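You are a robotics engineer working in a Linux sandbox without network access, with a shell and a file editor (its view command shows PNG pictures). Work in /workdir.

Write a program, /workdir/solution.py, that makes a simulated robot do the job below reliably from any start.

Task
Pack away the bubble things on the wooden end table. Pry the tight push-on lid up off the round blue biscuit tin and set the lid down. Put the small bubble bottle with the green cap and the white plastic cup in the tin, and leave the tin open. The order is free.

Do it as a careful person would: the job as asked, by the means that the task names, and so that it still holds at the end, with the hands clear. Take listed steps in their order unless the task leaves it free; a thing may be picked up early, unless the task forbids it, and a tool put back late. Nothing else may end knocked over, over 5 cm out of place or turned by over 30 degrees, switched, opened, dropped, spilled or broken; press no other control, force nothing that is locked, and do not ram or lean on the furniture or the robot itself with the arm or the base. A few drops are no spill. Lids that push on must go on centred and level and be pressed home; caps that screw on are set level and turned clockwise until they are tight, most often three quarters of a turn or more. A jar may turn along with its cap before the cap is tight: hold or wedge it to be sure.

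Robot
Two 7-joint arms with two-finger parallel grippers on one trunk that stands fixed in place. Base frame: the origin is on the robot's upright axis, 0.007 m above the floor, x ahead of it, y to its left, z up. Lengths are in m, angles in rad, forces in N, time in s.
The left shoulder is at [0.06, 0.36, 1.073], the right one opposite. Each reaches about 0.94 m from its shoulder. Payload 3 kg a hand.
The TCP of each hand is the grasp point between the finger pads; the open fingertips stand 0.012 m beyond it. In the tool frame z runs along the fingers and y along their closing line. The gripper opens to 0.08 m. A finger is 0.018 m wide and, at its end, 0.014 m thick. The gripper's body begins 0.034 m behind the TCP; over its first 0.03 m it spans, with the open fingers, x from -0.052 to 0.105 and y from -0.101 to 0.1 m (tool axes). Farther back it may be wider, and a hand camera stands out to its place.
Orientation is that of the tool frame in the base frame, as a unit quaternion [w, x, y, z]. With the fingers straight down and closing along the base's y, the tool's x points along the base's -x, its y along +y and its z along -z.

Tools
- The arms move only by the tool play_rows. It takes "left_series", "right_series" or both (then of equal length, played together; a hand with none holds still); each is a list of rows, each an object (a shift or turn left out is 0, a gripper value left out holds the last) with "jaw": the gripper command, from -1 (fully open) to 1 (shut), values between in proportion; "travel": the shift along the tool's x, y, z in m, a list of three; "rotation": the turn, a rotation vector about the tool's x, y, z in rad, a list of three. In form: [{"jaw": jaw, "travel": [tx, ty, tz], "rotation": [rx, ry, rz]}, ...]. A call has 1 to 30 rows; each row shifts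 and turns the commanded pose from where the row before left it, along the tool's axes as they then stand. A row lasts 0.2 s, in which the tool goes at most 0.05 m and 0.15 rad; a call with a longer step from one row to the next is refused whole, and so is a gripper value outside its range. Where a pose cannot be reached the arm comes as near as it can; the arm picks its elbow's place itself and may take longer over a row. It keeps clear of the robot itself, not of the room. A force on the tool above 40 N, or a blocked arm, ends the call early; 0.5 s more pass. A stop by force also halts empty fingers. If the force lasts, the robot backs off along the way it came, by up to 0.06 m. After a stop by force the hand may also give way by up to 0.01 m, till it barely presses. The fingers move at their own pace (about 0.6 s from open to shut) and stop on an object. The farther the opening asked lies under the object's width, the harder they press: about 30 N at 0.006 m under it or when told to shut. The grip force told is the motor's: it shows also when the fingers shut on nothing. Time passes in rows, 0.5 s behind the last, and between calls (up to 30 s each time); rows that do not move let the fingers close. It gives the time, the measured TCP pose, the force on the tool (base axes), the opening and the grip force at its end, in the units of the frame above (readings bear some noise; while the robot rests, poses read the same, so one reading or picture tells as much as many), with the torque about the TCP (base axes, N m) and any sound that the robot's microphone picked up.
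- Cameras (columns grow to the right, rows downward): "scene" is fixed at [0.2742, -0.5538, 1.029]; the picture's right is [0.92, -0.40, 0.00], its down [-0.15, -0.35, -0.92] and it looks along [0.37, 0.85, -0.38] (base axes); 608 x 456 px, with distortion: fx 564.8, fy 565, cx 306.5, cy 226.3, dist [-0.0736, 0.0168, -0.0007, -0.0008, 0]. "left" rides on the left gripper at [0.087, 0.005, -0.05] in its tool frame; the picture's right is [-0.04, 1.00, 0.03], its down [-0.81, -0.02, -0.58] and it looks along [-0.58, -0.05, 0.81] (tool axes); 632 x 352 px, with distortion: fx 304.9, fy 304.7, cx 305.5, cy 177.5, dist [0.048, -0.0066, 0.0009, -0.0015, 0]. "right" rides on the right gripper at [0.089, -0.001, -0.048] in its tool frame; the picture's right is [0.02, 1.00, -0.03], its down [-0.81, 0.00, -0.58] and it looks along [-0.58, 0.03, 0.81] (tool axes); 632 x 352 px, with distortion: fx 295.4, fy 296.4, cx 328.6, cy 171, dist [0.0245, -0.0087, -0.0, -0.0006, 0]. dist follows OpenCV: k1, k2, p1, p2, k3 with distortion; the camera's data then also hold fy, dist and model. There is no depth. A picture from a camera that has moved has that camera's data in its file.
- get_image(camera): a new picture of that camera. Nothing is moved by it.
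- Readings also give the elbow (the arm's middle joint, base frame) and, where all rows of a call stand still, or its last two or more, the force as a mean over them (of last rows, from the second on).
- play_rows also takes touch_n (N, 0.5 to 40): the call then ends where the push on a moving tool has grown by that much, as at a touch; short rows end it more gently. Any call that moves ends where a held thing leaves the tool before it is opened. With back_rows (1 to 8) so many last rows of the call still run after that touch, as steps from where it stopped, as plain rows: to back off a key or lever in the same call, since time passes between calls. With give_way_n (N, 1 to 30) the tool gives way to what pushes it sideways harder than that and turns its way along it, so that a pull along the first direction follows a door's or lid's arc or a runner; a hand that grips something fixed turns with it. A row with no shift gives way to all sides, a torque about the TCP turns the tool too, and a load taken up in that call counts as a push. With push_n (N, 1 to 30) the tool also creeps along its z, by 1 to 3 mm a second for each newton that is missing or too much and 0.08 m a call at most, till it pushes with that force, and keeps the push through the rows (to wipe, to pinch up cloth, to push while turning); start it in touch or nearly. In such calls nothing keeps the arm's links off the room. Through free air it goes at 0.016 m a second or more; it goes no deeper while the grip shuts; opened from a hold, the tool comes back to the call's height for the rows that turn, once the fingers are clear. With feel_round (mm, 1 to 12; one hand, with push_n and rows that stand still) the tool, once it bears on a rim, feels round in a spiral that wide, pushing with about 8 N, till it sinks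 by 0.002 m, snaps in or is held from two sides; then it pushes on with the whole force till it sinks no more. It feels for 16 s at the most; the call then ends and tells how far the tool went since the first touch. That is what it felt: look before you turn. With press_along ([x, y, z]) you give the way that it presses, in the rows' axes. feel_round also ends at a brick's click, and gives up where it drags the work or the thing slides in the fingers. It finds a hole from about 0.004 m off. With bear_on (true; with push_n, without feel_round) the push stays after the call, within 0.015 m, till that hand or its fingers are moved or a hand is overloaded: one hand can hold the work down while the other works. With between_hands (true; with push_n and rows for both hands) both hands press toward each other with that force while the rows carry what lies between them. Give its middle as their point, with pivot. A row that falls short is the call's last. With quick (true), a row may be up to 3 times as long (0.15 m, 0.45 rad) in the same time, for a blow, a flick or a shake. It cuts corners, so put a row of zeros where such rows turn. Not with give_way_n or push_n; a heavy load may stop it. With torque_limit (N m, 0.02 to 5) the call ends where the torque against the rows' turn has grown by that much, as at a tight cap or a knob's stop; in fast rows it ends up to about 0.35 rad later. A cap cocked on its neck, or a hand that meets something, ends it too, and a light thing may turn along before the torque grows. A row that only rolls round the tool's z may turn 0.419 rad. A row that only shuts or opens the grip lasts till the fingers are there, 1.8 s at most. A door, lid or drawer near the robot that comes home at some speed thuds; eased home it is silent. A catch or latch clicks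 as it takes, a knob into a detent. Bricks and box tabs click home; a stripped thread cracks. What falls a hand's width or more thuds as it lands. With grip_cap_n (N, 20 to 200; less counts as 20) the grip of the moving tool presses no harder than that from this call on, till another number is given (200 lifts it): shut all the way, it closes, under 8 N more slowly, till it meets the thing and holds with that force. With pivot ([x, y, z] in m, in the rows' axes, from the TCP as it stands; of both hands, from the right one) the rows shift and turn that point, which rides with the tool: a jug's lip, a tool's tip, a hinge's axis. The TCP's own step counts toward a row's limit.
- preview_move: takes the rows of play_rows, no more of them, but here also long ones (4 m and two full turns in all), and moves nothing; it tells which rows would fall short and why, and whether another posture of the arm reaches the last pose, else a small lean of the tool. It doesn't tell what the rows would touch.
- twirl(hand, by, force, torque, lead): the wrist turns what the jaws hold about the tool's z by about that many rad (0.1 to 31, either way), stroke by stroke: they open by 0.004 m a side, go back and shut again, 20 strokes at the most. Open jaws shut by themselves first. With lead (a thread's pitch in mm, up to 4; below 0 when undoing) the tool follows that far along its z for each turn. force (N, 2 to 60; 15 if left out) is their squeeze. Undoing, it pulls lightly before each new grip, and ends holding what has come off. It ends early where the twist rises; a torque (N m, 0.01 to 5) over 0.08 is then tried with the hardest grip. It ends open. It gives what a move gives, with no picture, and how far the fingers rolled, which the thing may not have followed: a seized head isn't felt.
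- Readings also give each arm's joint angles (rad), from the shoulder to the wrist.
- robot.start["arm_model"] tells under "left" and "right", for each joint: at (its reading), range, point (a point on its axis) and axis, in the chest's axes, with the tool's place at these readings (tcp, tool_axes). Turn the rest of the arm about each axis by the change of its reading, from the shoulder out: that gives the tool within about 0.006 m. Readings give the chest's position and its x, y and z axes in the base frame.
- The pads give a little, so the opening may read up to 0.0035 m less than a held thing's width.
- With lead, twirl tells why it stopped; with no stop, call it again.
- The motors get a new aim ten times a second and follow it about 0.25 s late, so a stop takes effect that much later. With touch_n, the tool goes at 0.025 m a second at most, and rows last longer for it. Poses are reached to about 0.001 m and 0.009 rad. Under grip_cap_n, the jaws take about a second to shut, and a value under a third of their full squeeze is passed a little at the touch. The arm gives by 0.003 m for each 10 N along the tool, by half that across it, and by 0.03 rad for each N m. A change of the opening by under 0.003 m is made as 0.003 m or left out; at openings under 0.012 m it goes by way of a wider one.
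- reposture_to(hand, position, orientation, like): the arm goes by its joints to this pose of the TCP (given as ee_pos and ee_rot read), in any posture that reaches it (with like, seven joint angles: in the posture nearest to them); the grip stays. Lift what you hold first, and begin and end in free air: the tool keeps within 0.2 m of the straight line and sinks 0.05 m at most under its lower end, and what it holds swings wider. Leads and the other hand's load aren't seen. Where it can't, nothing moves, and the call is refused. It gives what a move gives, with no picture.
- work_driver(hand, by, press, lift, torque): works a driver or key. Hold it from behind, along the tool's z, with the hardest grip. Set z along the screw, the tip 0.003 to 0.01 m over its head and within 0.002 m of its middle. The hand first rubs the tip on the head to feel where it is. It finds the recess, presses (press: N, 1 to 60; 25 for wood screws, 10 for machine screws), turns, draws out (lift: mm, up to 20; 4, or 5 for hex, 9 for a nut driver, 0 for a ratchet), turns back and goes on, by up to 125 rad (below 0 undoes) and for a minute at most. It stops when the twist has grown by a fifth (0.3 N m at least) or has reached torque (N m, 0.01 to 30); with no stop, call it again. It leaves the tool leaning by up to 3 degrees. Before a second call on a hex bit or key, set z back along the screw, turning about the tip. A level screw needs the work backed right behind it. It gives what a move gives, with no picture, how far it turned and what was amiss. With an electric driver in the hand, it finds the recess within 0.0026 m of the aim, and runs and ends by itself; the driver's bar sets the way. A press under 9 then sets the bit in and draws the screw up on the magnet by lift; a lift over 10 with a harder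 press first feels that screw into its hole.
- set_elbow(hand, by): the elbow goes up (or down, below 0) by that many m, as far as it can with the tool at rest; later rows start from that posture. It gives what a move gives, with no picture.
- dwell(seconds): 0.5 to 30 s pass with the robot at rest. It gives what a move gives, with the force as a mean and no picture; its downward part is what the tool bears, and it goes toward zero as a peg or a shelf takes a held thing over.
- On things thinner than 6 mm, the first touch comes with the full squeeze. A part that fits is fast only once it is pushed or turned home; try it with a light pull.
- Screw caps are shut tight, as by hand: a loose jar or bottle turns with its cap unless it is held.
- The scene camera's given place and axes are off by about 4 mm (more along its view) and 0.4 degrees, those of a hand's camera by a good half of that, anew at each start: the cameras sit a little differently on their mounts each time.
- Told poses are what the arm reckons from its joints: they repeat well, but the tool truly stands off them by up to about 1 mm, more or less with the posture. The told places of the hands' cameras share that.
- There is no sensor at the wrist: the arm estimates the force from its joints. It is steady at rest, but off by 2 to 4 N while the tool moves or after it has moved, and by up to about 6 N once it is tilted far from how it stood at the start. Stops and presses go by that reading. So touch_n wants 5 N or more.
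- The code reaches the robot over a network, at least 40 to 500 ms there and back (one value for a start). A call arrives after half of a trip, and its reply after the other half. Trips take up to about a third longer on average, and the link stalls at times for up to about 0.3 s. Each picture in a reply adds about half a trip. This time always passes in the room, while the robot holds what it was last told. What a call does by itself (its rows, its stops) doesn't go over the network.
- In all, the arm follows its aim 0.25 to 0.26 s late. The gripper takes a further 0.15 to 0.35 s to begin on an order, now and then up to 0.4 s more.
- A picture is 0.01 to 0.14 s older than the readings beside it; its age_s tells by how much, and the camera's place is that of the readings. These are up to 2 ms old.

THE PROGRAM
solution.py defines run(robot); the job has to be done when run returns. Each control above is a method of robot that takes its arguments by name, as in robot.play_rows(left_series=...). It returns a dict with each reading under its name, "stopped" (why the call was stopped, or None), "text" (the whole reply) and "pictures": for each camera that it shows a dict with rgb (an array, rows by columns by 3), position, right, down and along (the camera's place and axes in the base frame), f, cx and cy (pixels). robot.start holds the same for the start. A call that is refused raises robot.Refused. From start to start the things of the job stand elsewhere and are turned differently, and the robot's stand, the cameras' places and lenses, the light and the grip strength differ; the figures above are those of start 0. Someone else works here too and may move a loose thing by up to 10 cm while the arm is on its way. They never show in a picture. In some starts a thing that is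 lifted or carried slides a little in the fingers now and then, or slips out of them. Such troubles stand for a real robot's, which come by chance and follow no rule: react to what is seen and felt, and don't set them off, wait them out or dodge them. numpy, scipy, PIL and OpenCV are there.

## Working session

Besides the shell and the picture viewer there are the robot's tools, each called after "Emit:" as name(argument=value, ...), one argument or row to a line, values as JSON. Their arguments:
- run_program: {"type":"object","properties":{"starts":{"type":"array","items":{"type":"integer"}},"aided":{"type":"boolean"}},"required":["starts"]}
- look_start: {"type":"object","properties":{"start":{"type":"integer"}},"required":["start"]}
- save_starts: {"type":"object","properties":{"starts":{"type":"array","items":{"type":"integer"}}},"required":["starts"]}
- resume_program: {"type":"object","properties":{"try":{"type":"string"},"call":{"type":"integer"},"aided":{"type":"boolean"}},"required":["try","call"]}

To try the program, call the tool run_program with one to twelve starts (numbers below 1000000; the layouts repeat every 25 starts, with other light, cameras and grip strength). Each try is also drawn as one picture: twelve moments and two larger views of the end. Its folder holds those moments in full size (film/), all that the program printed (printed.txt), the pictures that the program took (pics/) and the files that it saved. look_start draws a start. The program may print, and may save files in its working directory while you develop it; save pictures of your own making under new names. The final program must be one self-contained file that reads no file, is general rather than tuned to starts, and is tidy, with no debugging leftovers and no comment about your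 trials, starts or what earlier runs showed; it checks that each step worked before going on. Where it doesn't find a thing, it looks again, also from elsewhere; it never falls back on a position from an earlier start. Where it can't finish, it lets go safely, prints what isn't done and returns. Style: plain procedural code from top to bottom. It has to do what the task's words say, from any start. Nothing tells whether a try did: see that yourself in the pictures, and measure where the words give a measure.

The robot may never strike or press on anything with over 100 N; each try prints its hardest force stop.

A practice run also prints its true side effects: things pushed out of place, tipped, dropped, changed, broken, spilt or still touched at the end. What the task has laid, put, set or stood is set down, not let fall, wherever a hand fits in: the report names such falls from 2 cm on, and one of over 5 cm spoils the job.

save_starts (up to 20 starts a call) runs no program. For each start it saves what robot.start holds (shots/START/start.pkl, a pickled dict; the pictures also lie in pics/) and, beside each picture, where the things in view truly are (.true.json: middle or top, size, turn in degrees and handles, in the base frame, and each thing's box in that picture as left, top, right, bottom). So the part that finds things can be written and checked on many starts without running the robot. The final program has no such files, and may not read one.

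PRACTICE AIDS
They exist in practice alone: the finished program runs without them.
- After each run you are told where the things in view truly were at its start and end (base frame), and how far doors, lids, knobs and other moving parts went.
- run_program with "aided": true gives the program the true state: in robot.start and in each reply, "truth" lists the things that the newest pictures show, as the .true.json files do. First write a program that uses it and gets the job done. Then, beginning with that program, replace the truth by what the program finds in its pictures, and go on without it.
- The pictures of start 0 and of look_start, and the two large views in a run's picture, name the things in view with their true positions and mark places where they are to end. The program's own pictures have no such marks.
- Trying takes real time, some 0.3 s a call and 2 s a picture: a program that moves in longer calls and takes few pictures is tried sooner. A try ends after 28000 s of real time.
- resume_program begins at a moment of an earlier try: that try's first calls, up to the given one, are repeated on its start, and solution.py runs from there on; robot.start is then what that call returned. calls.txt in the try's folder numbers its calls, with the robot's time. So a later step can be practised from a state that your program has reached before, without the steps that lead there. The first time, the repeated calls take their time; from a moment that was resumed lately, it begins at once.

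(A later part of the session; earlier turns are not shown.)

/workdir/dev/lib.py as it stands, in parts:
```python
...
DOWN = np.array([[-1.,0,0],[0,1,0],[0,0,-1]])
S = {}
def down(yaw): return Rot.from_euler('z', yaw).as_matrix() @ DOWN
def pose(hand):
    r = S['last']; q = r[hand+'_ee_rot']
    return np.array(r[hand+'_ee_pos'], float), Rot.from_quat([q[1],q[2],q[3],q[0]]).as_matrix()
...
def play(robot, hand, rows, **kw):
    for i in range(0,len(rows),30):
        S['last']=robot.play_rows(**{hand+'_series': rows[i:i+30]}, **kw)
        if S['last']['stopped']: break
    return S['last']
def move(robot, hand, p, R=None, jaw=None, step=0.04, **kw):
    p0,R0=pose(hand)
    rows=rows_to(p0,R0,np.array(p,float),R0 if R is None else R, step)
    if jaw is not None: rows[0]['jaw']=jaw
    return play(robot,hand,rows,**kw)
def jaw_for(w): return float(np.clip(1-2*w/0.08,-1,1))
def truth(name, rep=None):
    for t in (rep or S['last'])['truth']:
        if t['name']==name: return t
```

View /workdir/runs/004_start0/film.png

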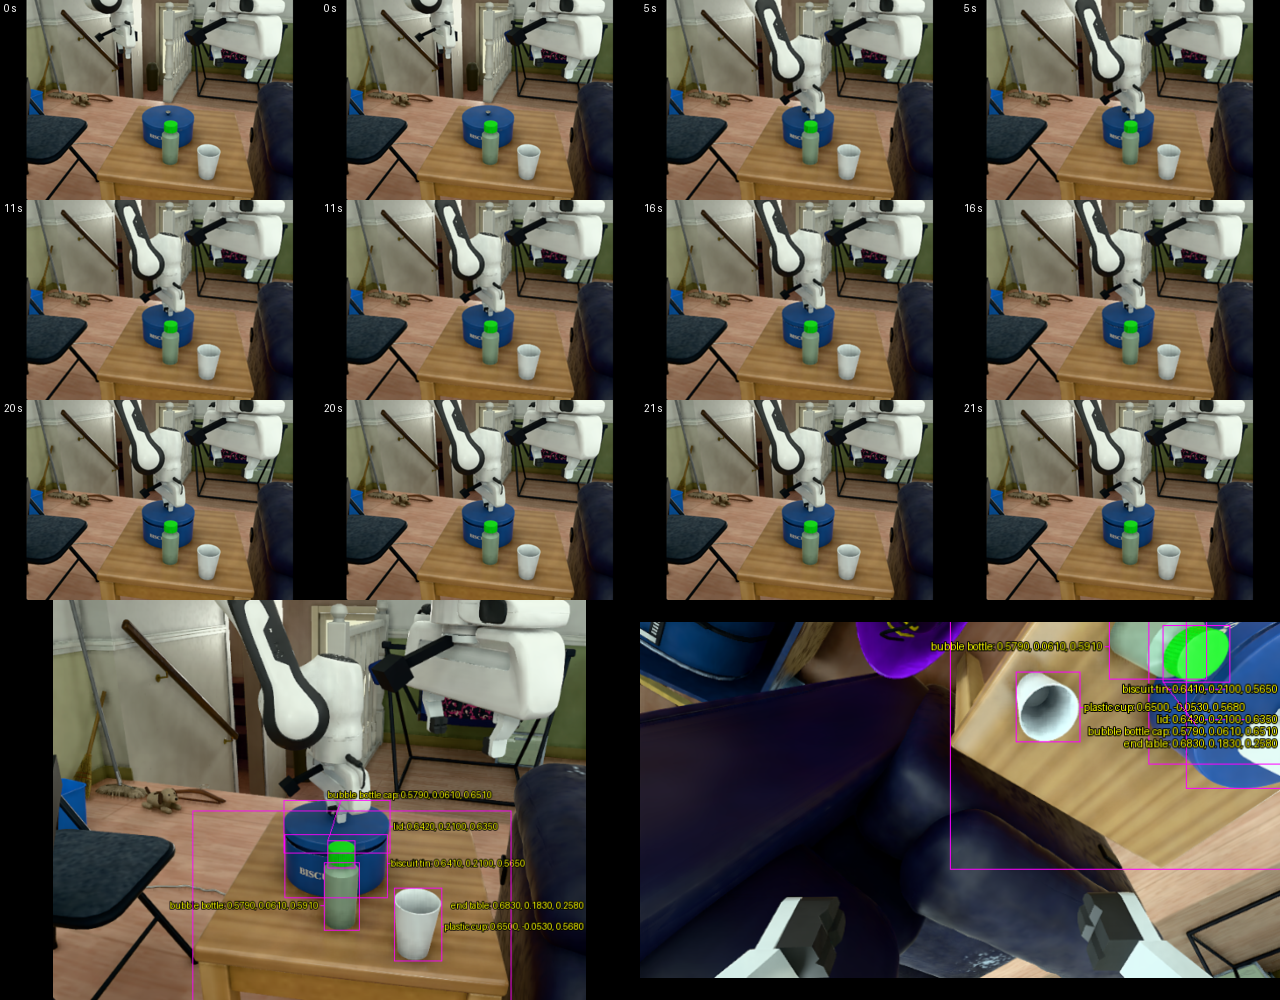

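```bash
cd /workdir; cat >> dev/lib.py <<'E'
SHOTS=[]
def shot(robot, cam, tag):
    r=robot.get_image(camera=cam)
    SHOTS.append(dict(tag=tag,cam=cam,pic=r['pictures'][cam],truth=r.get('truth'),state={k:v for k,v in S['last'].items() if k not in('pictures','truth','text')}))
    pickle.dump(SHOTS,open('shots.pkl','wb'))
    return r
E
cat dev/lib.py > solution.py; cat >> solution.py <<'E'
def run(robot):
    S['last']=robot.start
    k=np.array(truth('lid')['handles'][0])
    hand='left' if k[1]>0 else 'right'
    other='right' if hand=='left' else 'left'
    sh={'left':np.array([0.06,0.36]),'right':np.array([0.06,-0.36])}
    p,R=pose(other); d=p[:2]-sh[other]; d/=np.linalg.norm(d)
    move(robot,other,[*(sh[other]+0.36*d),1.0])
    shot(robot,other,'park')
    d=k[:2]-sh[hand]; d/=np.linalg.norm(d); yaw=np.arctan2(d[1],d[0])
    move(robot,hand,[*(k[:2]-0.17*d),0.95],down(yaw))
    r=shot(robot,hand,'over'); shot(robot,'scene','over')
    print([t for t in r['truth'] if 'table' in t['name']])
    k=np.array(truth('lid')['handles'][0])
    move(robot,hand,[*(k[:2]-0.06*d),k[2]+0.14],down(yaw)); shot(robot,hand,'mid')
    k=np.array(truth('lid')['handles'][0])
    move(robot,hand,k+[0,0,0.07],down(yaw),jaw=jaw_for(0.05)); shot(robot,hand,'above')
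    k=np.array(truth('lid')['handles'][0])
    move(robot,hand,k+[0,0,0.015])
    move(robot,hand,k+[0,0,-0.01],step=0.004,touch_n=6)
    p,R=pose(hand); print('touch',p-k)
    move(robot,hand,p+[0,0,0.002])
    r=play(robot,hand,[{'jaw':1}]); print('grip',r[hand+'_width'],r[hand+'_grip_force'],r[hand+'_contact_force'])
    for i in range(10):
        r=play(robot,hand,[{'travel':[0,0,-0.002 if i<6 else -0.008]},{}])
        print(i,r['stopped'],r[hand+'_ee_pos'][2],'F',r[hand+'_contact_force'][2],'w',r[hand+'_width'],'tin',truth('biscuit tin')['foot_top_z'][0],'lid',truth('lid')['foot_top_z'][0],truth('lid')['tilt'],[l for l in r['text'].split('\n') if 'sound' in l or 'heard' in l])
    shot(robot,hand,'lifted'); shot(robot,'scene','lifted'); shot(robot,other,'lifted')
E
```

```text
(no output)
```

Emit:
run_program(
  starts=[1,2,3,4,5,9,31,57],
  aided=true,
)

```text
start 1: the program ran to its end; ended at 34 s after 26 calls; force stops 0; side effects: biscuit tin/cap is still touched; picture: runs/005_start1/film.png
truly, at the start (base frame, m): biscuit tin middle [0.618, 0.15, 0.581], turned -49.0 degrees; bubble bottle middle [0.69, -0.025, 0.607], turned -136.0 degrees; plastic cup middle [0.636, -0.137, 0.584], turned -59.0 degrees; lid middle [0.618, 0.15, 0.627], turned -49.0 degrees; bubble bottle cap middle [0.69, -0.025, 0.667], turned -136.0 degrees
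truly, at the end (base frame, m): biscuit tin middle [0.618, 0.149, 0.581], turned -49.0 degrees; bubble bottle middle [0.69, -0.025, 0.607], turned -136.0 degrees; plastic cup middle [0.636, -0.137, 0.584], turned -59.0 degrees; lid middle [0.618, 0.149, 0.671], turned -49.0 degrees; bubble bottle cap middle [0.69, -0.025, 0.667], turned -136.0 degrees; end table middle [0.655, 0.116, 0.274], turned -42.0 degrees
[]
touch [-0.0004 -0.0003  0.0003]
grip 0.0201 32.7 [-0.2, 1.1, 0.9]
0 None 0.6428 F -1.9 w 0.0201 tin 0.539 lid 0.611 0 ['heard: pop']
1 None 0.6448 F -1.9 w 0.0201 tin 0.539 lid 0.613 0 []
2 None 0.647 F -1.6 w 0.0201 tin 0.539 lid 0.616 0 []
3 None 0.6487 F -1.0 w 0.0201 tin 0.539 lid 0.617 0 []
4 None 0.6513 F -1.6 w 0.0201 tin 0.539 lid 0.62 0 []
5 None 0.653 F -1.9 w 0.0201 tin 0.539 lid 0.621 0 []
6 None 0.6618 F -2.1 w 0.0201 tin 0.539 lid 0.63 0 []
7 None 0.6695 F -1.8 w 0.0201 tin 0.539 lid 0.638 0 []
8 None 0.677 F -3.0 w 0.0201 tin 0.539 lid 0.645 0 []
9 None 0.6855 F -1.5 w 0.0201 tin 0.539 lid 0.654 0 []

start 2: the program ran to its end; ended at 26 s after 26 calls; force stops 0; side effects: biscuit tin/cap is still touched; picture: runs/005_start2/film.png
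truly, at the start (base frame, m): biscuit tin middle [0.604, 0.137, 0.575], turned -44.0 degrees; bubble bottle middle [0.554, -0.023, 0.6], turned 172.0 degrees; plastic cup middle [0.645, -0.119, 0.578], turned -94.0 degrees; bubble bottle cap middle [0.554, -0.023, 0.66], turned 172.0 degrees; lid middle [0.604, 0.137, 0.62], turned -44.0 degrees
truly, at the end (base frame, m): biscuit tin middle [0.605, 0.137, 0.575], turned -44.0 degrees; bubble bottle middle [0.554, -0.023, 0.6], turned 172.0 degrees; plastic cup middle [0.645, -0.119, 0.578], turned -94.0 degrees; lid middle [0.605, 0.138, 0.661], turned -45.0 degrees; bubble bottle cap middle [0.554, -0.023, 0.66], turned 172.0 degrees; end table middle [0.644, 0.106, 0.267], turned -37.0 degrees
[]
touch [ 0.0004 -0.0001  0.0013]
grip 0.0204 22.6 [1.3, -0.9, 1.1]
0 None 0.6377 F -1.5 w 0.0204 tin 0.532 lid 0.605 0 []
1 None 0.6399 F -3.2 w 0.0204 tin 0.532 lid 0.607 0 []
2 None 0.6416 F -4.0 w 0.0204 tin 0.532 lid 0.609 0 []
3 None 0.6441 F -5.0 w 0.0204 tin 0.532 lid 0.612 0 []
4 None 0.6458 F -2.8 w 0.0204 tin 0.532 lid 0.613 0 []
5 None 0.6484 F -1.3 w 0.0204 tin 0.532 lid 0.616 0 []
6 None 0.656 F -3.5 w 0.0204 tin 0.532 lid 0.624 0 []
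7 None 0.6641 F -4.1 w 0.0204 tin 0.532 lid 0.632 0 []
8 None 0.6718 F -3.0 w 0.0204 tin 0.532 lid 0.636 0 []
9 None 0.6796 F -3.6 w 0.0204 tin 0.532 lid 0.644 0 []

start 3: the program ran to its end; ended at 22 s after 26 calls; force stops 0; side effects: biscuit tin/cap is still touched; picture: runs/005_start3/film.png
truly, at the start (base frame, m): biscuit tin middle [0.575, 0.191, 0.569], turned -41.0 degrees; bubble bottle middle [0.784, 0.047, 0.595], turned 103.0 degrees; plastic cup middle [0.634, -0.075, 0.572], turned -145.0 degrees; lid middle [0.575, 0.191, 0.615], turned -41.0 degrees; bubble bottle cap middle [0.784, 0.047, 0.655], turned 103.0 degrees
truly, at the end (base frame, m): biscuit tin middle [0.575, 0.191, 0.569], turned -41.0 degrees; bubble bottle middle [0.784, 0.047, 0.595], turned 103.0 degrees; plastic cup middle [0.634, -0.075, 0.572], turned -145.0 degrees; lid middle [0.575, 0.19, 0.658], turned -41.0 degrees; bubble bottle cap middle [0.784, 0.047, 0.655], turned 103.0 degrees; end table middle [0.616, 0.162, 0.262], turned -34.0 degrees
[]
touch [0.0002 0.0006 0.0017]
grip 0.0204 22.1 [0.0, 0.0, 1.2]
0 None 0.632 F 1.2 w 0.0204 tin 0.527 lid 0.599 0 []
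1 None 0.6346 F 0.1 w 0.0204 tin 0.527 lid 0.601 0 []
2 None 0.636 F 0.0 w 0.0204 tin 0.527 lid 0.603 0 []
3 None 0.6387 F -0.7 w 0.0204 tin 0.527 lid 0.606 0 []
4 None 0.6401 F -0.3 w 0.0204 tin 0.527 lid 0.607 0 []
5 None 0.6424 F -0.3 w 0.0204 tin 0.527 lid 0.609 0 []
6 None 0.6504 F -0.5 w 0.0204 tin 0.527 lid 0.617 0 []
7 None 0.6583 F 0.0 w 0.0204 tin 0.527 lid 0.625 0 []
8 None 0.6665 F -0.7 w 0.0204 tin 0.527 lid 0.633 0 []
9 None 0.6744 F -0.1 w 0.0204 tin 0.527 lid 0.641 0 []

start 4: the program ran to its end; ended at 33 s after 26 calls; force stops 0; side effects: biscuit tin/cap is still touched; picture: runs/005_start4/film.png
truly, at the start (base frame, m): biscuit tin middle [0.615, 0.166, 0.565], turned -47.0 degrees; bubble bottle middle [0.66, 0.007, 0.591], turned -106.0 degrees; plastic cup middle [0.585, -0.028, 0.568], turned 50.0 degrees; bubble bottle cap middle [0.66, 0.007, 0.651], turned -106.0 degrees; lid middle [0.615, 0.166, 0.611], turned -47.0 degrees
truly, at the end (base frame, m): biscuit tin middle [0.615, 0.166, 0.565], turned -47.0 degrees; bubble bottle middle [0.66, 0.007, 0.591], turned -106.0 degrees; plastic cup middle [0.585, -0.028, 0.568], turned 50.0 degrees; lid middle [0.615, 0.166, 0.655], turned -47.0 degrees; bubble bottle cap middle [0.66, 0.007, 0.651], turned -106.0 degrees; end table middle [0.653, 0.134, 0.258], turned -40.0 degrees
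[]
touch [-0.0002 -0.0003  0.0018]
grip 0.0196 29.3 [0.6, 1.8, 0.7]
0 None 0.6282 F -1.2 w 0.0196 tin 0.523 lid 0.595 0 ['heard: pop']
1 None 0.6298 F -1.7 w 0.0196 tin 0.523 lid 0.597 0 []
2 None 0.6324 F -1.1 w 0.0196 tin 0.523 lid 0.6 0 []
3 None 0.6339 F -1.8 w 0.0196 tin 0.523 lid 0.601 0 []
4 None 0.6361 F -1.8 w 0.0196 tin 0.523 lid 0.603 0 []
5 None 0.6388 F -1.7 w 0.0196 tin 0.523 lid 0.606 0 []
6 None 0.6467 F -1.4 w 0.0196 tin 0.523 lid 0.614 0 []
7 None 0.6543 F -0.9 w 0.0196 tin 0.523 lid 0.621 0 []
8 None 0.6626 F -1.7 w 0.0196 tin 0.523 lid 0.63 0 []
9 None 0.6707 F -1.6 w 0.0196 tin 0.523 lid 0.638 0 []

start 5: the program ran to its end; ended at 22 s after 26 calls; force stops 0; side effects: biscuit tin/cap is still touched; picture: runs/005_start5/film.png
truly, at the start (base frame, m): biscuit tin middle [0.619, 0.095, 0.582], turned -45.0 degrees; bubble bottle middle [0.666, -0.078, 0.608], turned 72.0 degrees; plastic cup middle [0.677, -0.231, 0.585], turned -161.0 degrees; lid middle [0.619, 0.095, 0.628], turned -45.0 degrees; bubble bottle cap middle [0.666, -0.078, 0.668], turned 72.0 degrees
truly, at the end (base frame, m): biscuit tin middle [0.619, 0.095, 0.582], turned -45.0 degrees; bubble bottle middle [0.666, -0.078, 0.608], turned 72.0 degrees; plastic cup middle [0.677, -0.231, 0.585], turned -161.0 degrees; lid middle [0.619, 0.095, 0.672], turned -45.0 degrees; bubble bottle cap middle [0.666, -0.078, 0.668], turned 72.0 degrees; end table middle [0.658, 0.064, 0.275], turned -38.0 degrees
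[]
touch [-0.0009  0.0005  0.001 ]
grip 0.0201 24.4 [-0.2, -1.1, -1.7]
0 None 0.6442 F -2.3 w 0.0201 tin 0.54 lid 0.612 0 []
1 None 0.6461 F -2.4 w 0.0201 tin 0.54 lid 0.614 0 []
2 None 0.6492 F -3.6 w 0.0201 tin 0.54 lid 0.617 0 []
3 None 0.6503 F -3.3 w 0.0201 tin 0.54 lid 0.618 0 []
4 None 0.6526 F -3.4 w 0.0201 tin 0.54 lid 0.62 0 []
5 None 0.6543 F -4.8 w 0.0201 tin 0.54 lid 0.622 0 []
6 None 0.6627 F -4.8 w 0.0201 tin 0.54 lid 0.631 0 []
7 None 0.6709 F -1.8 w 0.0201 tin 0.54 lid 0.639 0 []
8 None 0.6786 F -3.4 w 0.0201 tin 0.54 lid 0.646 0 []
9 None 0.6865 F -4.3 w 0.0201 tin 0.54 lid 0.654 0 []

start 9: the program ran to its end; ended at 24 s after 26 calls; force stops 0; side effects: biscuit tin/cap is still touched; picture: runs/005_start9/film.png
truly, at the start (base frame, m): biscuit tin middle [0.535, -0.349, 0.566], turned -90.0 degrees; bubble bottle middle [0.7, -0.509, 0.592], turned -100.0 degrees; plastic cup middle [0.578, -0.506, 0.569], turned -138.0 degrees; lid middle [0.535, -0.349, 0.612], turned -90.0 degrees; bubble bottle cap middle [0.7, -0.509, 0.652], turned -100.0 degrees
truly, at the end (base frame, m): biscuit tin middle [0.535, -0.348, 0.566], turned -90.0 degrees; bubble bottle middle [0.7, -0.509, 0.592], turned -100.0 degrees; plastic cup middle [0.578, -0.506, 0.569], turned -138.0 degrees; lid middle [0.534, -0.348, 0.655], turned -90.0 degrees; bubble bottle cap middle [0.7, -0.509, 0.652], turned -100.0 degrees; end table middle [0.541, -0.399, 0.259], turned -83.0 degrees
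[]
touch [0.0002 0.0002 0.0011]
grip 0.0199 33.7 [1.7, 0.3, 0.3]
0 None 0.629 F -1.2 w 0.0199 tin 0.524 lid 0.596 0 ['heard: pop']
1 None 0.6305 F -1.8 w 0.0199 tin 0.524 lid 0.598 0 []
2 None 0.6336 F -1.3 w 0.0199 tin 0.524 lid 0.601 0 []
3 None 0.6361 F -2.5 w 0.0199 tin 0.524 lid 0.603 0 []
4 None 0.6371 F -1.7 w 0.0199 tin 0.524 lid 0.605 0 []
5 None 0.6389 F -1.7 w 0.0199 tin 0.524 lid 0.606 0 []
6 None 0.6472 F -0.8 w 0.0199 tin 0.524 lid 0.614 0 []
7 None 0.6546 F -0.6 w 0.0199 tin 0.524 lid 0.622 0 []
8 None 0.6631 F -2.8 w 0.0199 tin 0.524 lid 0.63 0 []
9 None 0.6709 F -1.7 w 0.0199 tin 0.524 lid 0.638 0 []

start 31: the program ran to its end; ended at 22 s after 26 calls; force stops 0; side effects: biscuit tin/cap is still touched; picture: runs/005_start31/film.png
truly, at the start (base frame, m): biscuit tin middle [0.569, 0.172, 0.572], turned -42.0 degrees; bubble bottle middle [0.789, 0.063, 0.598], turned -165.0 degrees; plastic cup middle [0.5, -0.072, 0.575], turned 80.0 degrees; lid middle [0.569, 0.172, 0.618], turned -42.0 degrees; bubble bottle cap middle [0.789, 0.063, 0.658], turned -165.0 degrees
truly, at the end (base frame, m): biscuit tin middle [0.569, 0.172, 0.572], turned -42.0 degrees; bubble bottle middle [0.789, 0.063, 0.598], turned -165.0 degrees; plastic cup middle [0.5, -0.072, 0.575], turned 80.0 degrees; lid middle [0.569, 0.172, 0.662], turned -42.0 degrees; bubble bottle cap middle [0.789, 0.063, 0.658], turned -165.0 degrees; end table middle [0.61, 0.143, 0.265], turned -35.0 degrees
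[]
touch [ 0.0003 -0.0003  0.0026]
grip 0.0202 21.1 [1.5, 0.4, -1.8]
0 None 0.636 F -2.6 w 0.0202 tin 0.53 lid 0.602 0 ['heard: pop']
1 None 0.6378 F -2.5 w 0.0202 tin 0.53 lid 0.604 0 []
2 None 0.6405 F -1.6 w 0.0202 tin 0.53 lid 0.607 0 []
3 None 0.6421 F -1.1 w 0.0202 tin 0.53 lid 0.608 0 []
4 None 0.6446 F -2.5 w 0.0202 tin 0.53 lid 0.611 0 []
5 None 0.6462 F -2.6 w 0.0202 tin 0.53 lid 0.612 0 []
6 None 0.6543 F -2.5 w 0.0202 tin 0.53 lid 0.62 0 []
7 None 0.6625 F -3.3 w 0.0202 tin 0.53 lid 0.629 0 []
8 None 0.6704 F -2.5 w 0.0202 tin 0.53 lid 0.636 0 []
9 None 0.6788 F -2.5 w 0.0202 tin 0.53 lid 0.645 0 []

start 57: the program ran to its end; ended at 23 s after 26 calls; force stops 0; side effects: biscuit tin/cap is still touched; picture: runs/005_start57/film.png
truly, at the start (base frame, m): biscuit tin middle [0.636, 0.202, 0.568], turned -39.0 degrees; bubble bottle middle [0.803, 0.285, 0.594], turned -102.0 degrees; plastic cup middle [0.729, -0.097, 0.571], turned -160.0 degrees; lid middle [0.636, 0.202, 0.614], turned -39.0 degrees; bubble bottle cap middle [0.803, 0.285, 0.654], turned -102.0 degrees
truly, at the end (base frame, m): biscuit tin middle [0.636, 0.202, 0.568], turned -39.0 degrees; bubble bottle middle [0.803, 0.285, 0.594], turned -102.0 degrees; plastic cup middle [0.729, -0.097, 0.571], turned -160.0 degrees; lid middle [0.636, 0.202, 0.658], turned -39.0 degrees; bubble bottle cap middle [0.803, 0.285, 0.654], turned -102.0 degrees; end table middle [0.679, 0.175, 0.261], turned -32.0 degrees
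[]
touch [3.0e-04 1.0e-04 1.4e-03]
grip 0.0195 45.2 [0.6, 0.0, 3.4]
0 None 0.6307 F 0.0 w 0.0195 tin 0.526 lid 0.599 0 []
1 None 0.6328 F -0.4 w 0.0195 tin 0.526 lid 0.601 0 []
2 None 0.6354 F -0.9 w 0.0195 tin 0.526 lid 0.603 0 []
3 None 0.6375 F -1.2 w 0.0195 tin 0.526 lid 0.605 0 []
4 None 0.6391 F -1.5 w 0.0195 tin 0.526 lid 0.607 0 []
5 None 0.6416 F -1.4 w 0.0195 tin 0.526 lid 0.61 0 []
6 None 0.649 F -0.9 w 0.0195 tin 0.526 lid 0.617 0 []
7 None 0.657 F -0.4 w 0.0195 tin 0.526 lid 0.625 0 []
8 None 0.6648 F -0.1 w 0.0195 tin 0.526 lid 0.633 0 []
9 None 0.6733 F -1.7 w 0.0195 tin 0.526 lid 0.641 0 []
```

```bash
cd /workdir; cat > dev/mont.py <<'E'
import sys,pickle,numpy as np,cv2
def mont(ims,out,cols=3,size=(632,352)):
    L=[]
    for im in ims:
        s=min(size[0]/im.shape[1],size[1]/im.shape[0]); r=cv2.resize(im,None,fx=s,fy=s,interpolation=cv2.INTER_AREA if s<1 else cv2.INTER_CUBIC)
        c=np.zeros((size[1],size[0],3),np.uint8); c[:r.shape[0],:r.shape[1]]=r[:size[1],:size[0]]; L.append(c)
    while len(L)%cols: L.append(np.zeros_like(L[0]))
    cv2.imwrite(out,np.vstack([np.hstack(L[i:i+cols]) for i in range(0,len(L),cols)])[...,::-1])
if __name__=='__main__':
    ims=[]
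    for d in sys.argv[2:]:
        for s in pickle.load(open(d+'/shots.pkl','rb')):
            if sys.argv[1]=='all' or s['tag'] in sys.argv[1].split(','):
                im=s['pic']['rgb'].copy(); cv2.putText(im,d.split('_')[-1]+' '+s['tag']+' '+s['cam'],(5,20),0,0.6,(255,255,0),2); ims.append(im)
    mont(ims,'/workdir/dev/z.png')
E
python3 dev/mont.py all runs/005_start4
```

```text
(no output)
```

View /workdir/dev/z.png

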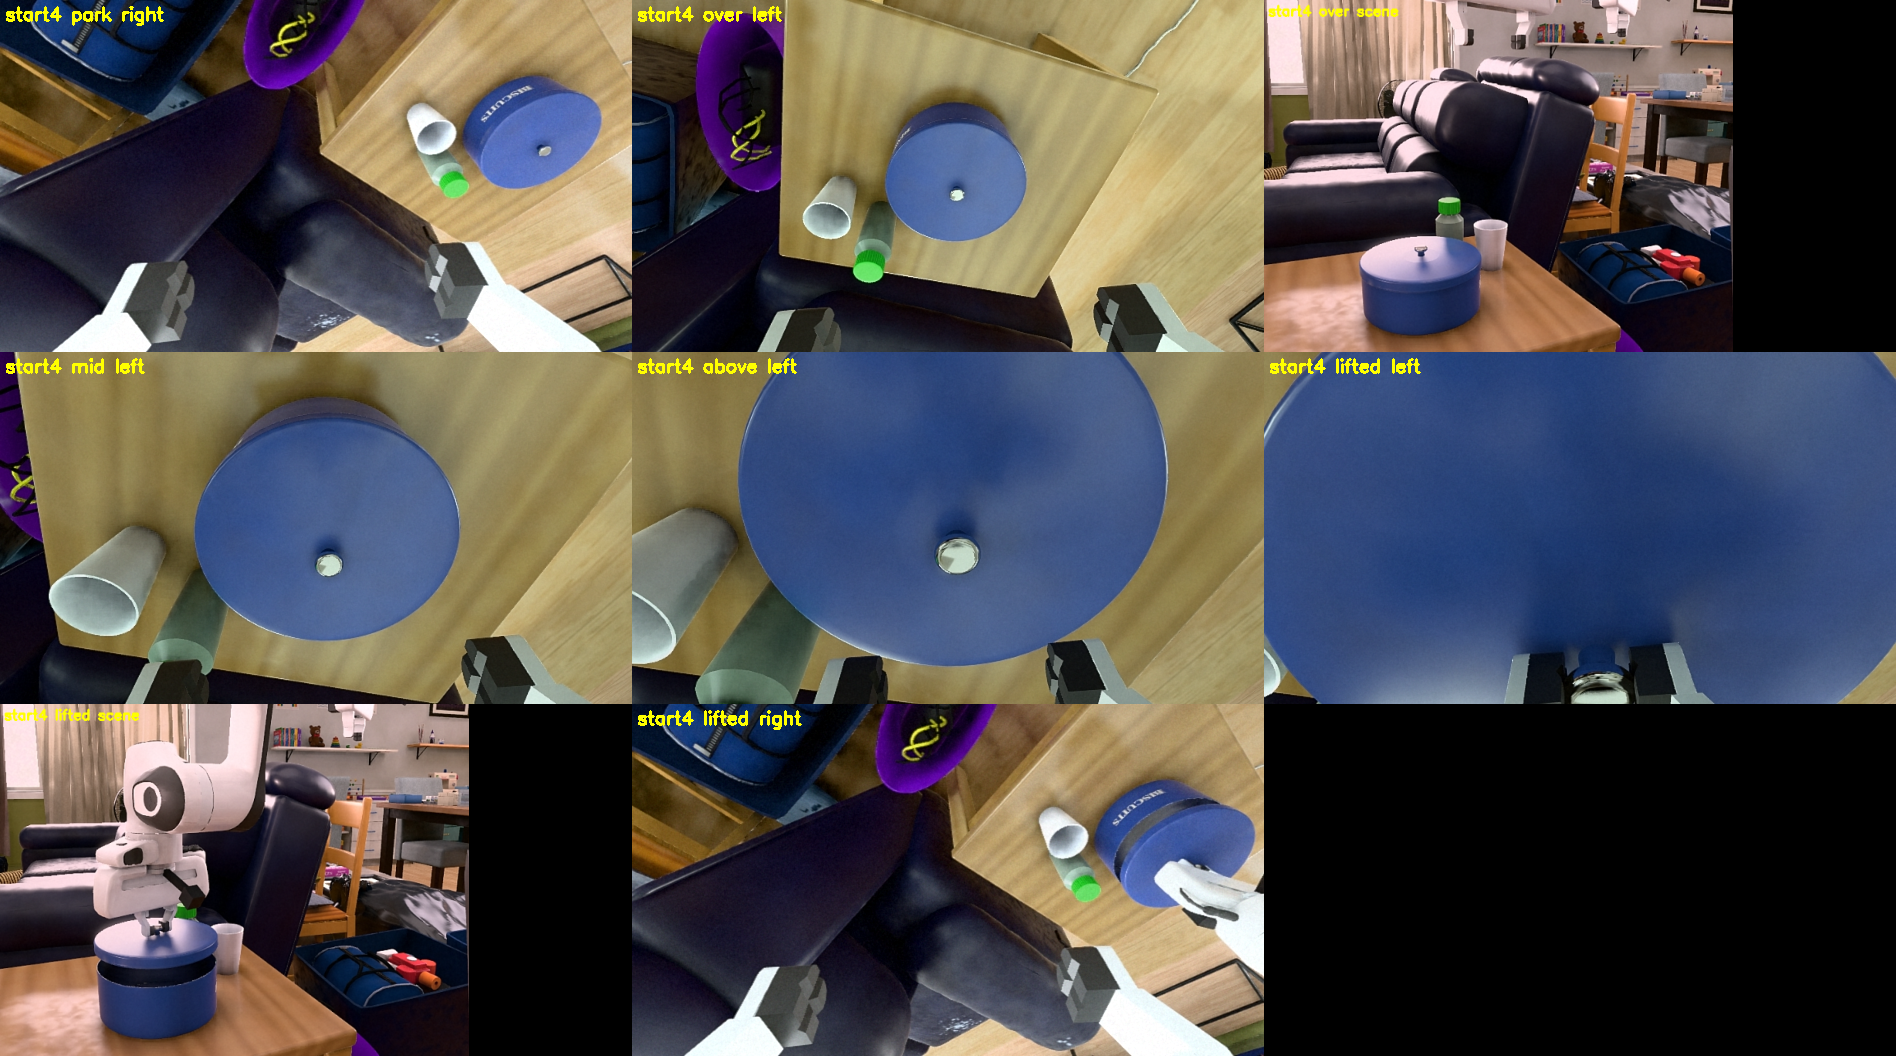

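```bash
cd /workdir; cat > dev/aided1.py <<'E'
SHOULDER={'left':np.array([0.06,0.36,1.073]),'right':np.array([0.06,-0.36,1.073])}
def axes(yaw,tilt): return Rot.from_euler('ZY',[yaw,-tilt]).as_matrix()@DOWN
def heading(hand,p): d=np.asarray(p)[:2]-SHOULDER[hand][:2]; return np.arctan2(d[1],d[0])
def stretch(hand,p,R):
    v=p-0.207*R[:,2]-SHOULDER[hand]; a=v@R[:,2]; b=np.linalg.norm(v-a*R[:,2])
    return np.hypot(a,b-0.088)
def box(x,y,z,d=0.01):
    g=[np.linspace(a,b,max(2,int(np.ceil((b-a)/d))+1)) for a,b in (x,y,z)]
    return np.stack(np.meshgrid(*g),-1).reshape(-1,3)
BODY=np.vstack([box((-.035,.035),(-.101,.101),(-.064,-.034),.015),box((.035,.106),(-.022,.022),(-.064,-.03),.015)])
def fingers(w): 
    f=np.vstack([box((-.01,.01),(w/2,w/2+.014),(-.005,.012)),box((-.011,.011),(w/2,w/2+.026),(-.034,-.015))]); return np.vstack([f,f*[1,-1,1]])
def gap(P,obst):
    g=np.inf
    for (x,y,r0,r1,top) in obst:
        r=np.hypot(P[:,0]-x,P[:,1]-y); dr=np.maximum(r-r1,r0-r); dz=P[:,2]-top
        g=min(g,np.min(np.where((dr>0)&(dz>0),np.hypot(dr,dz),np.maximum(dr,dz))))
    return g
def W(): return S['W']
def upd(r):
    for t in r.get('truth') or []: S['W'][t['name']]=t
def xy(n): return np.array(S['W'][n]['centre'][:2])
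def obstacles(skip):
    o=[]
    for n,r0,r1 in (('biscuit tin',0.094,0.099),('plastic cup',-1,0.034),('bubble bottle',-1,0.028),('lid',-1,0.101)):
        if n not in skip: o.append((*xy(n),r0,r1,W()[n]['foot_top_z'][1]+(0.004 if 'bottle' in n else 0)))
    return o
def ang(hand):
    p,R=pose(hand); yaw=np.arctan2(-R[0,1],R[1,1]); return yaw,np.arctan2(R[:2,2]@[np.cos(yaw),np.sin(yaw)],-R[2,2])
def go(robot,hand,p,yaw=None,tilt=None,**kw):
    R=None if yaw is None else axes(yaw,tilt)
    r=move(robot,hand,p,R,**kw); upd(r)
    e=np.linalg.norm(pose(hand)[0]-p)
    snd=[l for l in r['text'].split('\n') if 'heard' in l]
    if r['stopped'] or e>0.003 or snd: print('   go',np.round(p,3),'err',round(e,4),r['stopped'],snd)
    return r
def park(robot,hand):
    p,R=pose(hand); d=S['home'][hand]
    if p[2]<0.8: go(robot,hand,np.r_[p[:2],0.8])
    go(robot,hand,np.r_[SHOULDER[hand][:2]+0.36*d,1.0],np.arctan2(d[1],d[0]),0,jaw=-1)
def rel(hand,n):
    p,R=pose(hand); t=W()[n]; return f"{n} rel {np.round(np.array(t['centre'])-p,4)} tilt {t['tilt']} foot {t['foot_top_z'][0]-S['z']:.3f} w {S['last'][hand+'_width']} g {S['last'][hand+'_grip_force']} F {S['last'][hand+'_contact_force']}"
def plan(name,hz):
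    z=S['z']; tin=xy('biscuit tin'); p=np.r_[xy(name),z+hz]; obst=obstacles([name]); best=None
    rad=0.034 if 'cup' in name else 0.028
    for hand in SHOULDER:
        for tilt in np.radians([0,8,16,24,32]):
            G=[];Pl=[]
            for dy in np.radians(np.arange(-100,101,10)):
                yaw=heading(hand,p)+dy; R=axes(yaw,tilt)
                if stretch(hand,p,R)<0.70:
                    G.append((min(gap(np.vstack([BODY,fingers(.08)])@R.T+p,obst),0.025)-0.003*abs(dy),yaw))
                for a in np.radians(np.arange(0,360,20)):
                    q=np.r_[tin+0.045*np.array([np.cos(a),np.sin(a)]),z+hz+0.002]
                    yaw=heading(hand,q)+dy; R=axes(yaw,tilt)
                    if stretch(hand,q,R)<0.70:
                        g=min(gap(np.vstack([BODY,fingers(2*rad+.01)])@R.T+q,obst),gap(np.r_[q[:2],z][None],obst)-rad)
                        Pl.append((min(g,0.02)-0.003*abs(dy),yaw,q))
            if G and Pl:
                g=max(G,key=lambda t:t[0]); q=max(Pl,key=lambda t:t[0]); sc=min(g[0],q[0])+0.2*(g[0]+q[0])-0.015*tilt
                if best is None or sc>best[0]: best=(sc,hand,tilt,p,g[1],q[2],q[1],g[0],q[0])
    return best
def run(robot):
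    S['last']=robot.start; S['W']={}; upd(robot.start); S['home']={}
    for h in SHOULDER:
        d=pose(h)[0][:2]-SHOULDER[h][:2]; S['home'][h]=d/np.linalg.norm(d)
    tin=xy('biscuit tin'); z=S['z']=W()['biscuit tin']['foot_top_z'][0]
    ty=np.radians(W()['biscuit tin']['yaw']+7); TR=np.array([[np.cos(ty),-np.sin(ty)],[np.sin(ty),np.cos(ty)]]); tc=tin+TR@[0.05,0]
    hand='left' if tin[1]>0 else 'right'; other='right' if hand=='left' else 'left'
    park(robot,other); shot(robot,other,'park')
    yaw=heading(hand,tin); d=np.array([np.cos(yaw),np.sin(yaw)])
    go(robot,hand,np.r_[tin-0.17*d,0.97],yaw,0); upd(shot(robot,hand,'over')); upd(shot(robot,'scene','over'))
    k=np.array(W()['lid']['handles'][0])
    go(robot,hand,k+[0,0,0.11],yaw,0,jaw=jaw_for(0.05)); upd(shot(robot,hand,'lid_above'))
    k=np.array(W()['lid']['handles'][0])
    go(robot,hand,k+[0,0,0.012]); move(robot,hand,k+[0,0,-0.01],step=0.004,touch_n=6)
    p,R=pose(hand); go(robot,hand,p+[0,0,0.001])
    upd(play(robot,hand,[{'jaw':1}])); print(rel(hand,'lid'))
    o=[]
    for i in range(7):
        r=play(robot,hand,[{'travel':[0,0,-0.0004]},{},{}]); upd(r); o.append((r[hand+'_ee_pos'][2],r[hand+'_contact_force'][2],round(W()['lid']['foot_top_z'][0]-z,3),'pop' in r['text']))
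    print(o)
    best=None; obst=obstacles(['lid'])
    for u in np.arange(-0.2,0.2,0.005):
        for v in np.arange(-0.22,0.22,0.005):
            q=np.r_[tc+TR@[u,v],z+0.031]
            if stretch(hand,q,DOWN)>0.69: continue
            sc=min(min(np.hypot(q[0]-x,q[1]-y)-r1-0.101-(0.015 if r0>0 else 0.03) for x,y,r0,r1,t in obst),min(0.24-abs(u),0.27-abs(v))-0.085)
            if best is None or sc>best[0]: best=(sc,q)
    q=best[1]; print('lid spot',best)
    go(robot,hand,p+[0,0,0.04],step=0.01); print(rel(hand,'lid'))
    top=z+0.031+0.11
    b=xy('bubble bottle')
    if min(np.linalg.norm(p[:2]+(q[:2]-p[:2])*t-b) for t in np.linspace(0,1,20))<0.145: top=z+0.031+0.16; go(robot,hand,np.r_[p[:2],top],step=0.02)
    go(robot,hand,np.r_[q[:2],top],heading(hand,q),0,step=0.025); print(rel(hand,'lid')); shot(robot,other,'lid_carry')
    go(robot,hand,q+[0,0,0.02],step=0.025); print(rel(hand,'lid'))
    upd(move(robot,hand,q-[0,0,0.01],step=0.004,touch_n=6)); print(rel(hand,'lid'),S['last']['stopped'])
    play(robot,hand,[{'jaw':jaw_for(0.05)}]); go(robot,hand,np.r_[q[:2],z+0.24])
    cur=hand
    todo=[('plastic cup',0.072),('bubble bottle',0.127)]
    if plan(*todo[0])[7]<0.012: todo.reverse()
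    for name,hz in todo:
        go(robot,cur,np.r_[tin-0.17*np.array([np.cos(heading(cur,tin)),np.sin(heading(cur,tin))]),0.95],heading(cur,tin),0,jaw=-1); upd(shot(robot,cur,'over2')); upd(shot(robot,'scene','over2'))
        for tr in range(3):
            pl=plan(name,hz); print(name,pl); sc,h,tilt,p,yaw,q,yaw2,_,_=pl
            if h!=cur: park(robot,cur); cur=h
            go(robot,h,np.r_[p[:2],z+0.22],yaw,tilt,jaw=-1); upd(shot(robot,h,'high'))
            if np.linalg.norm(xy(name)-p[:2])>0.003: print('MOVED high',xy(name)-p[:2]); continue
            go(robot,h,p+[0,0,0.06]); upd(shot(robot,h,'above'))
            if np.linalg.norm(xy(name)-p[:2])>0.003: print('MOVED above',xy(name)-p[:2]); go(robot,h,np.r_[p[:2],z+0.22]); continue
            break
        go(robot,h,p,step=0.02)
        if 'cup' in name:
            for w in (0.068,0.064,0.060):
                upd(play(robot,h,[{'jaw':jaw_for(w)}],grip_cap_n=20)); print(w,rel(h,name))
        else: upd(play(robot,h,[{'jaw':1}],grip_cap_n=200)); print(rel(h,name))
        shot(robot,h,'held')
        lift=0.11 if not('cup' in name and todo[0][0]!=name) else 0.16
        for f in (0.3,0.65,1):
            go(robot,h,p+[0,0,lift*f],step=0.02); print(rel(h,name))
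        go(robot,h,q+[0,0,lift],yaw2,tilt,step=0.025); print(rel(h,name)); shot(robot,h,'carry')
        go(robot,h,q+[0,0,0.02],step=0.02); print(rel(h,name))
        upd(move(robot,h,q-[0,0,0.01],step=0.004,touch_n=6)); print(rel(h,name),S['last']['stopped'])
        play(robot,h,[{'jaw':jaw_for(0.078 if 'cup' in name else 0.06)}]); go(robot,h,np.r_[q[:2],z+0.22],step=0.025); shot(robot,h,'placed')
    go(robot,cur,np.r_[tin-0.12*np.array([np.cos(heading(cur,tin)),np.sin(heading(cur,tin))]),0.92],heading(cur,tin),0,jaw=-1); shot(robot,cur,'end'); shot(robot,'scene','end')
E
cat dev/lib.py dev/aided1.py > solution.py
```

```text
(no output)
```

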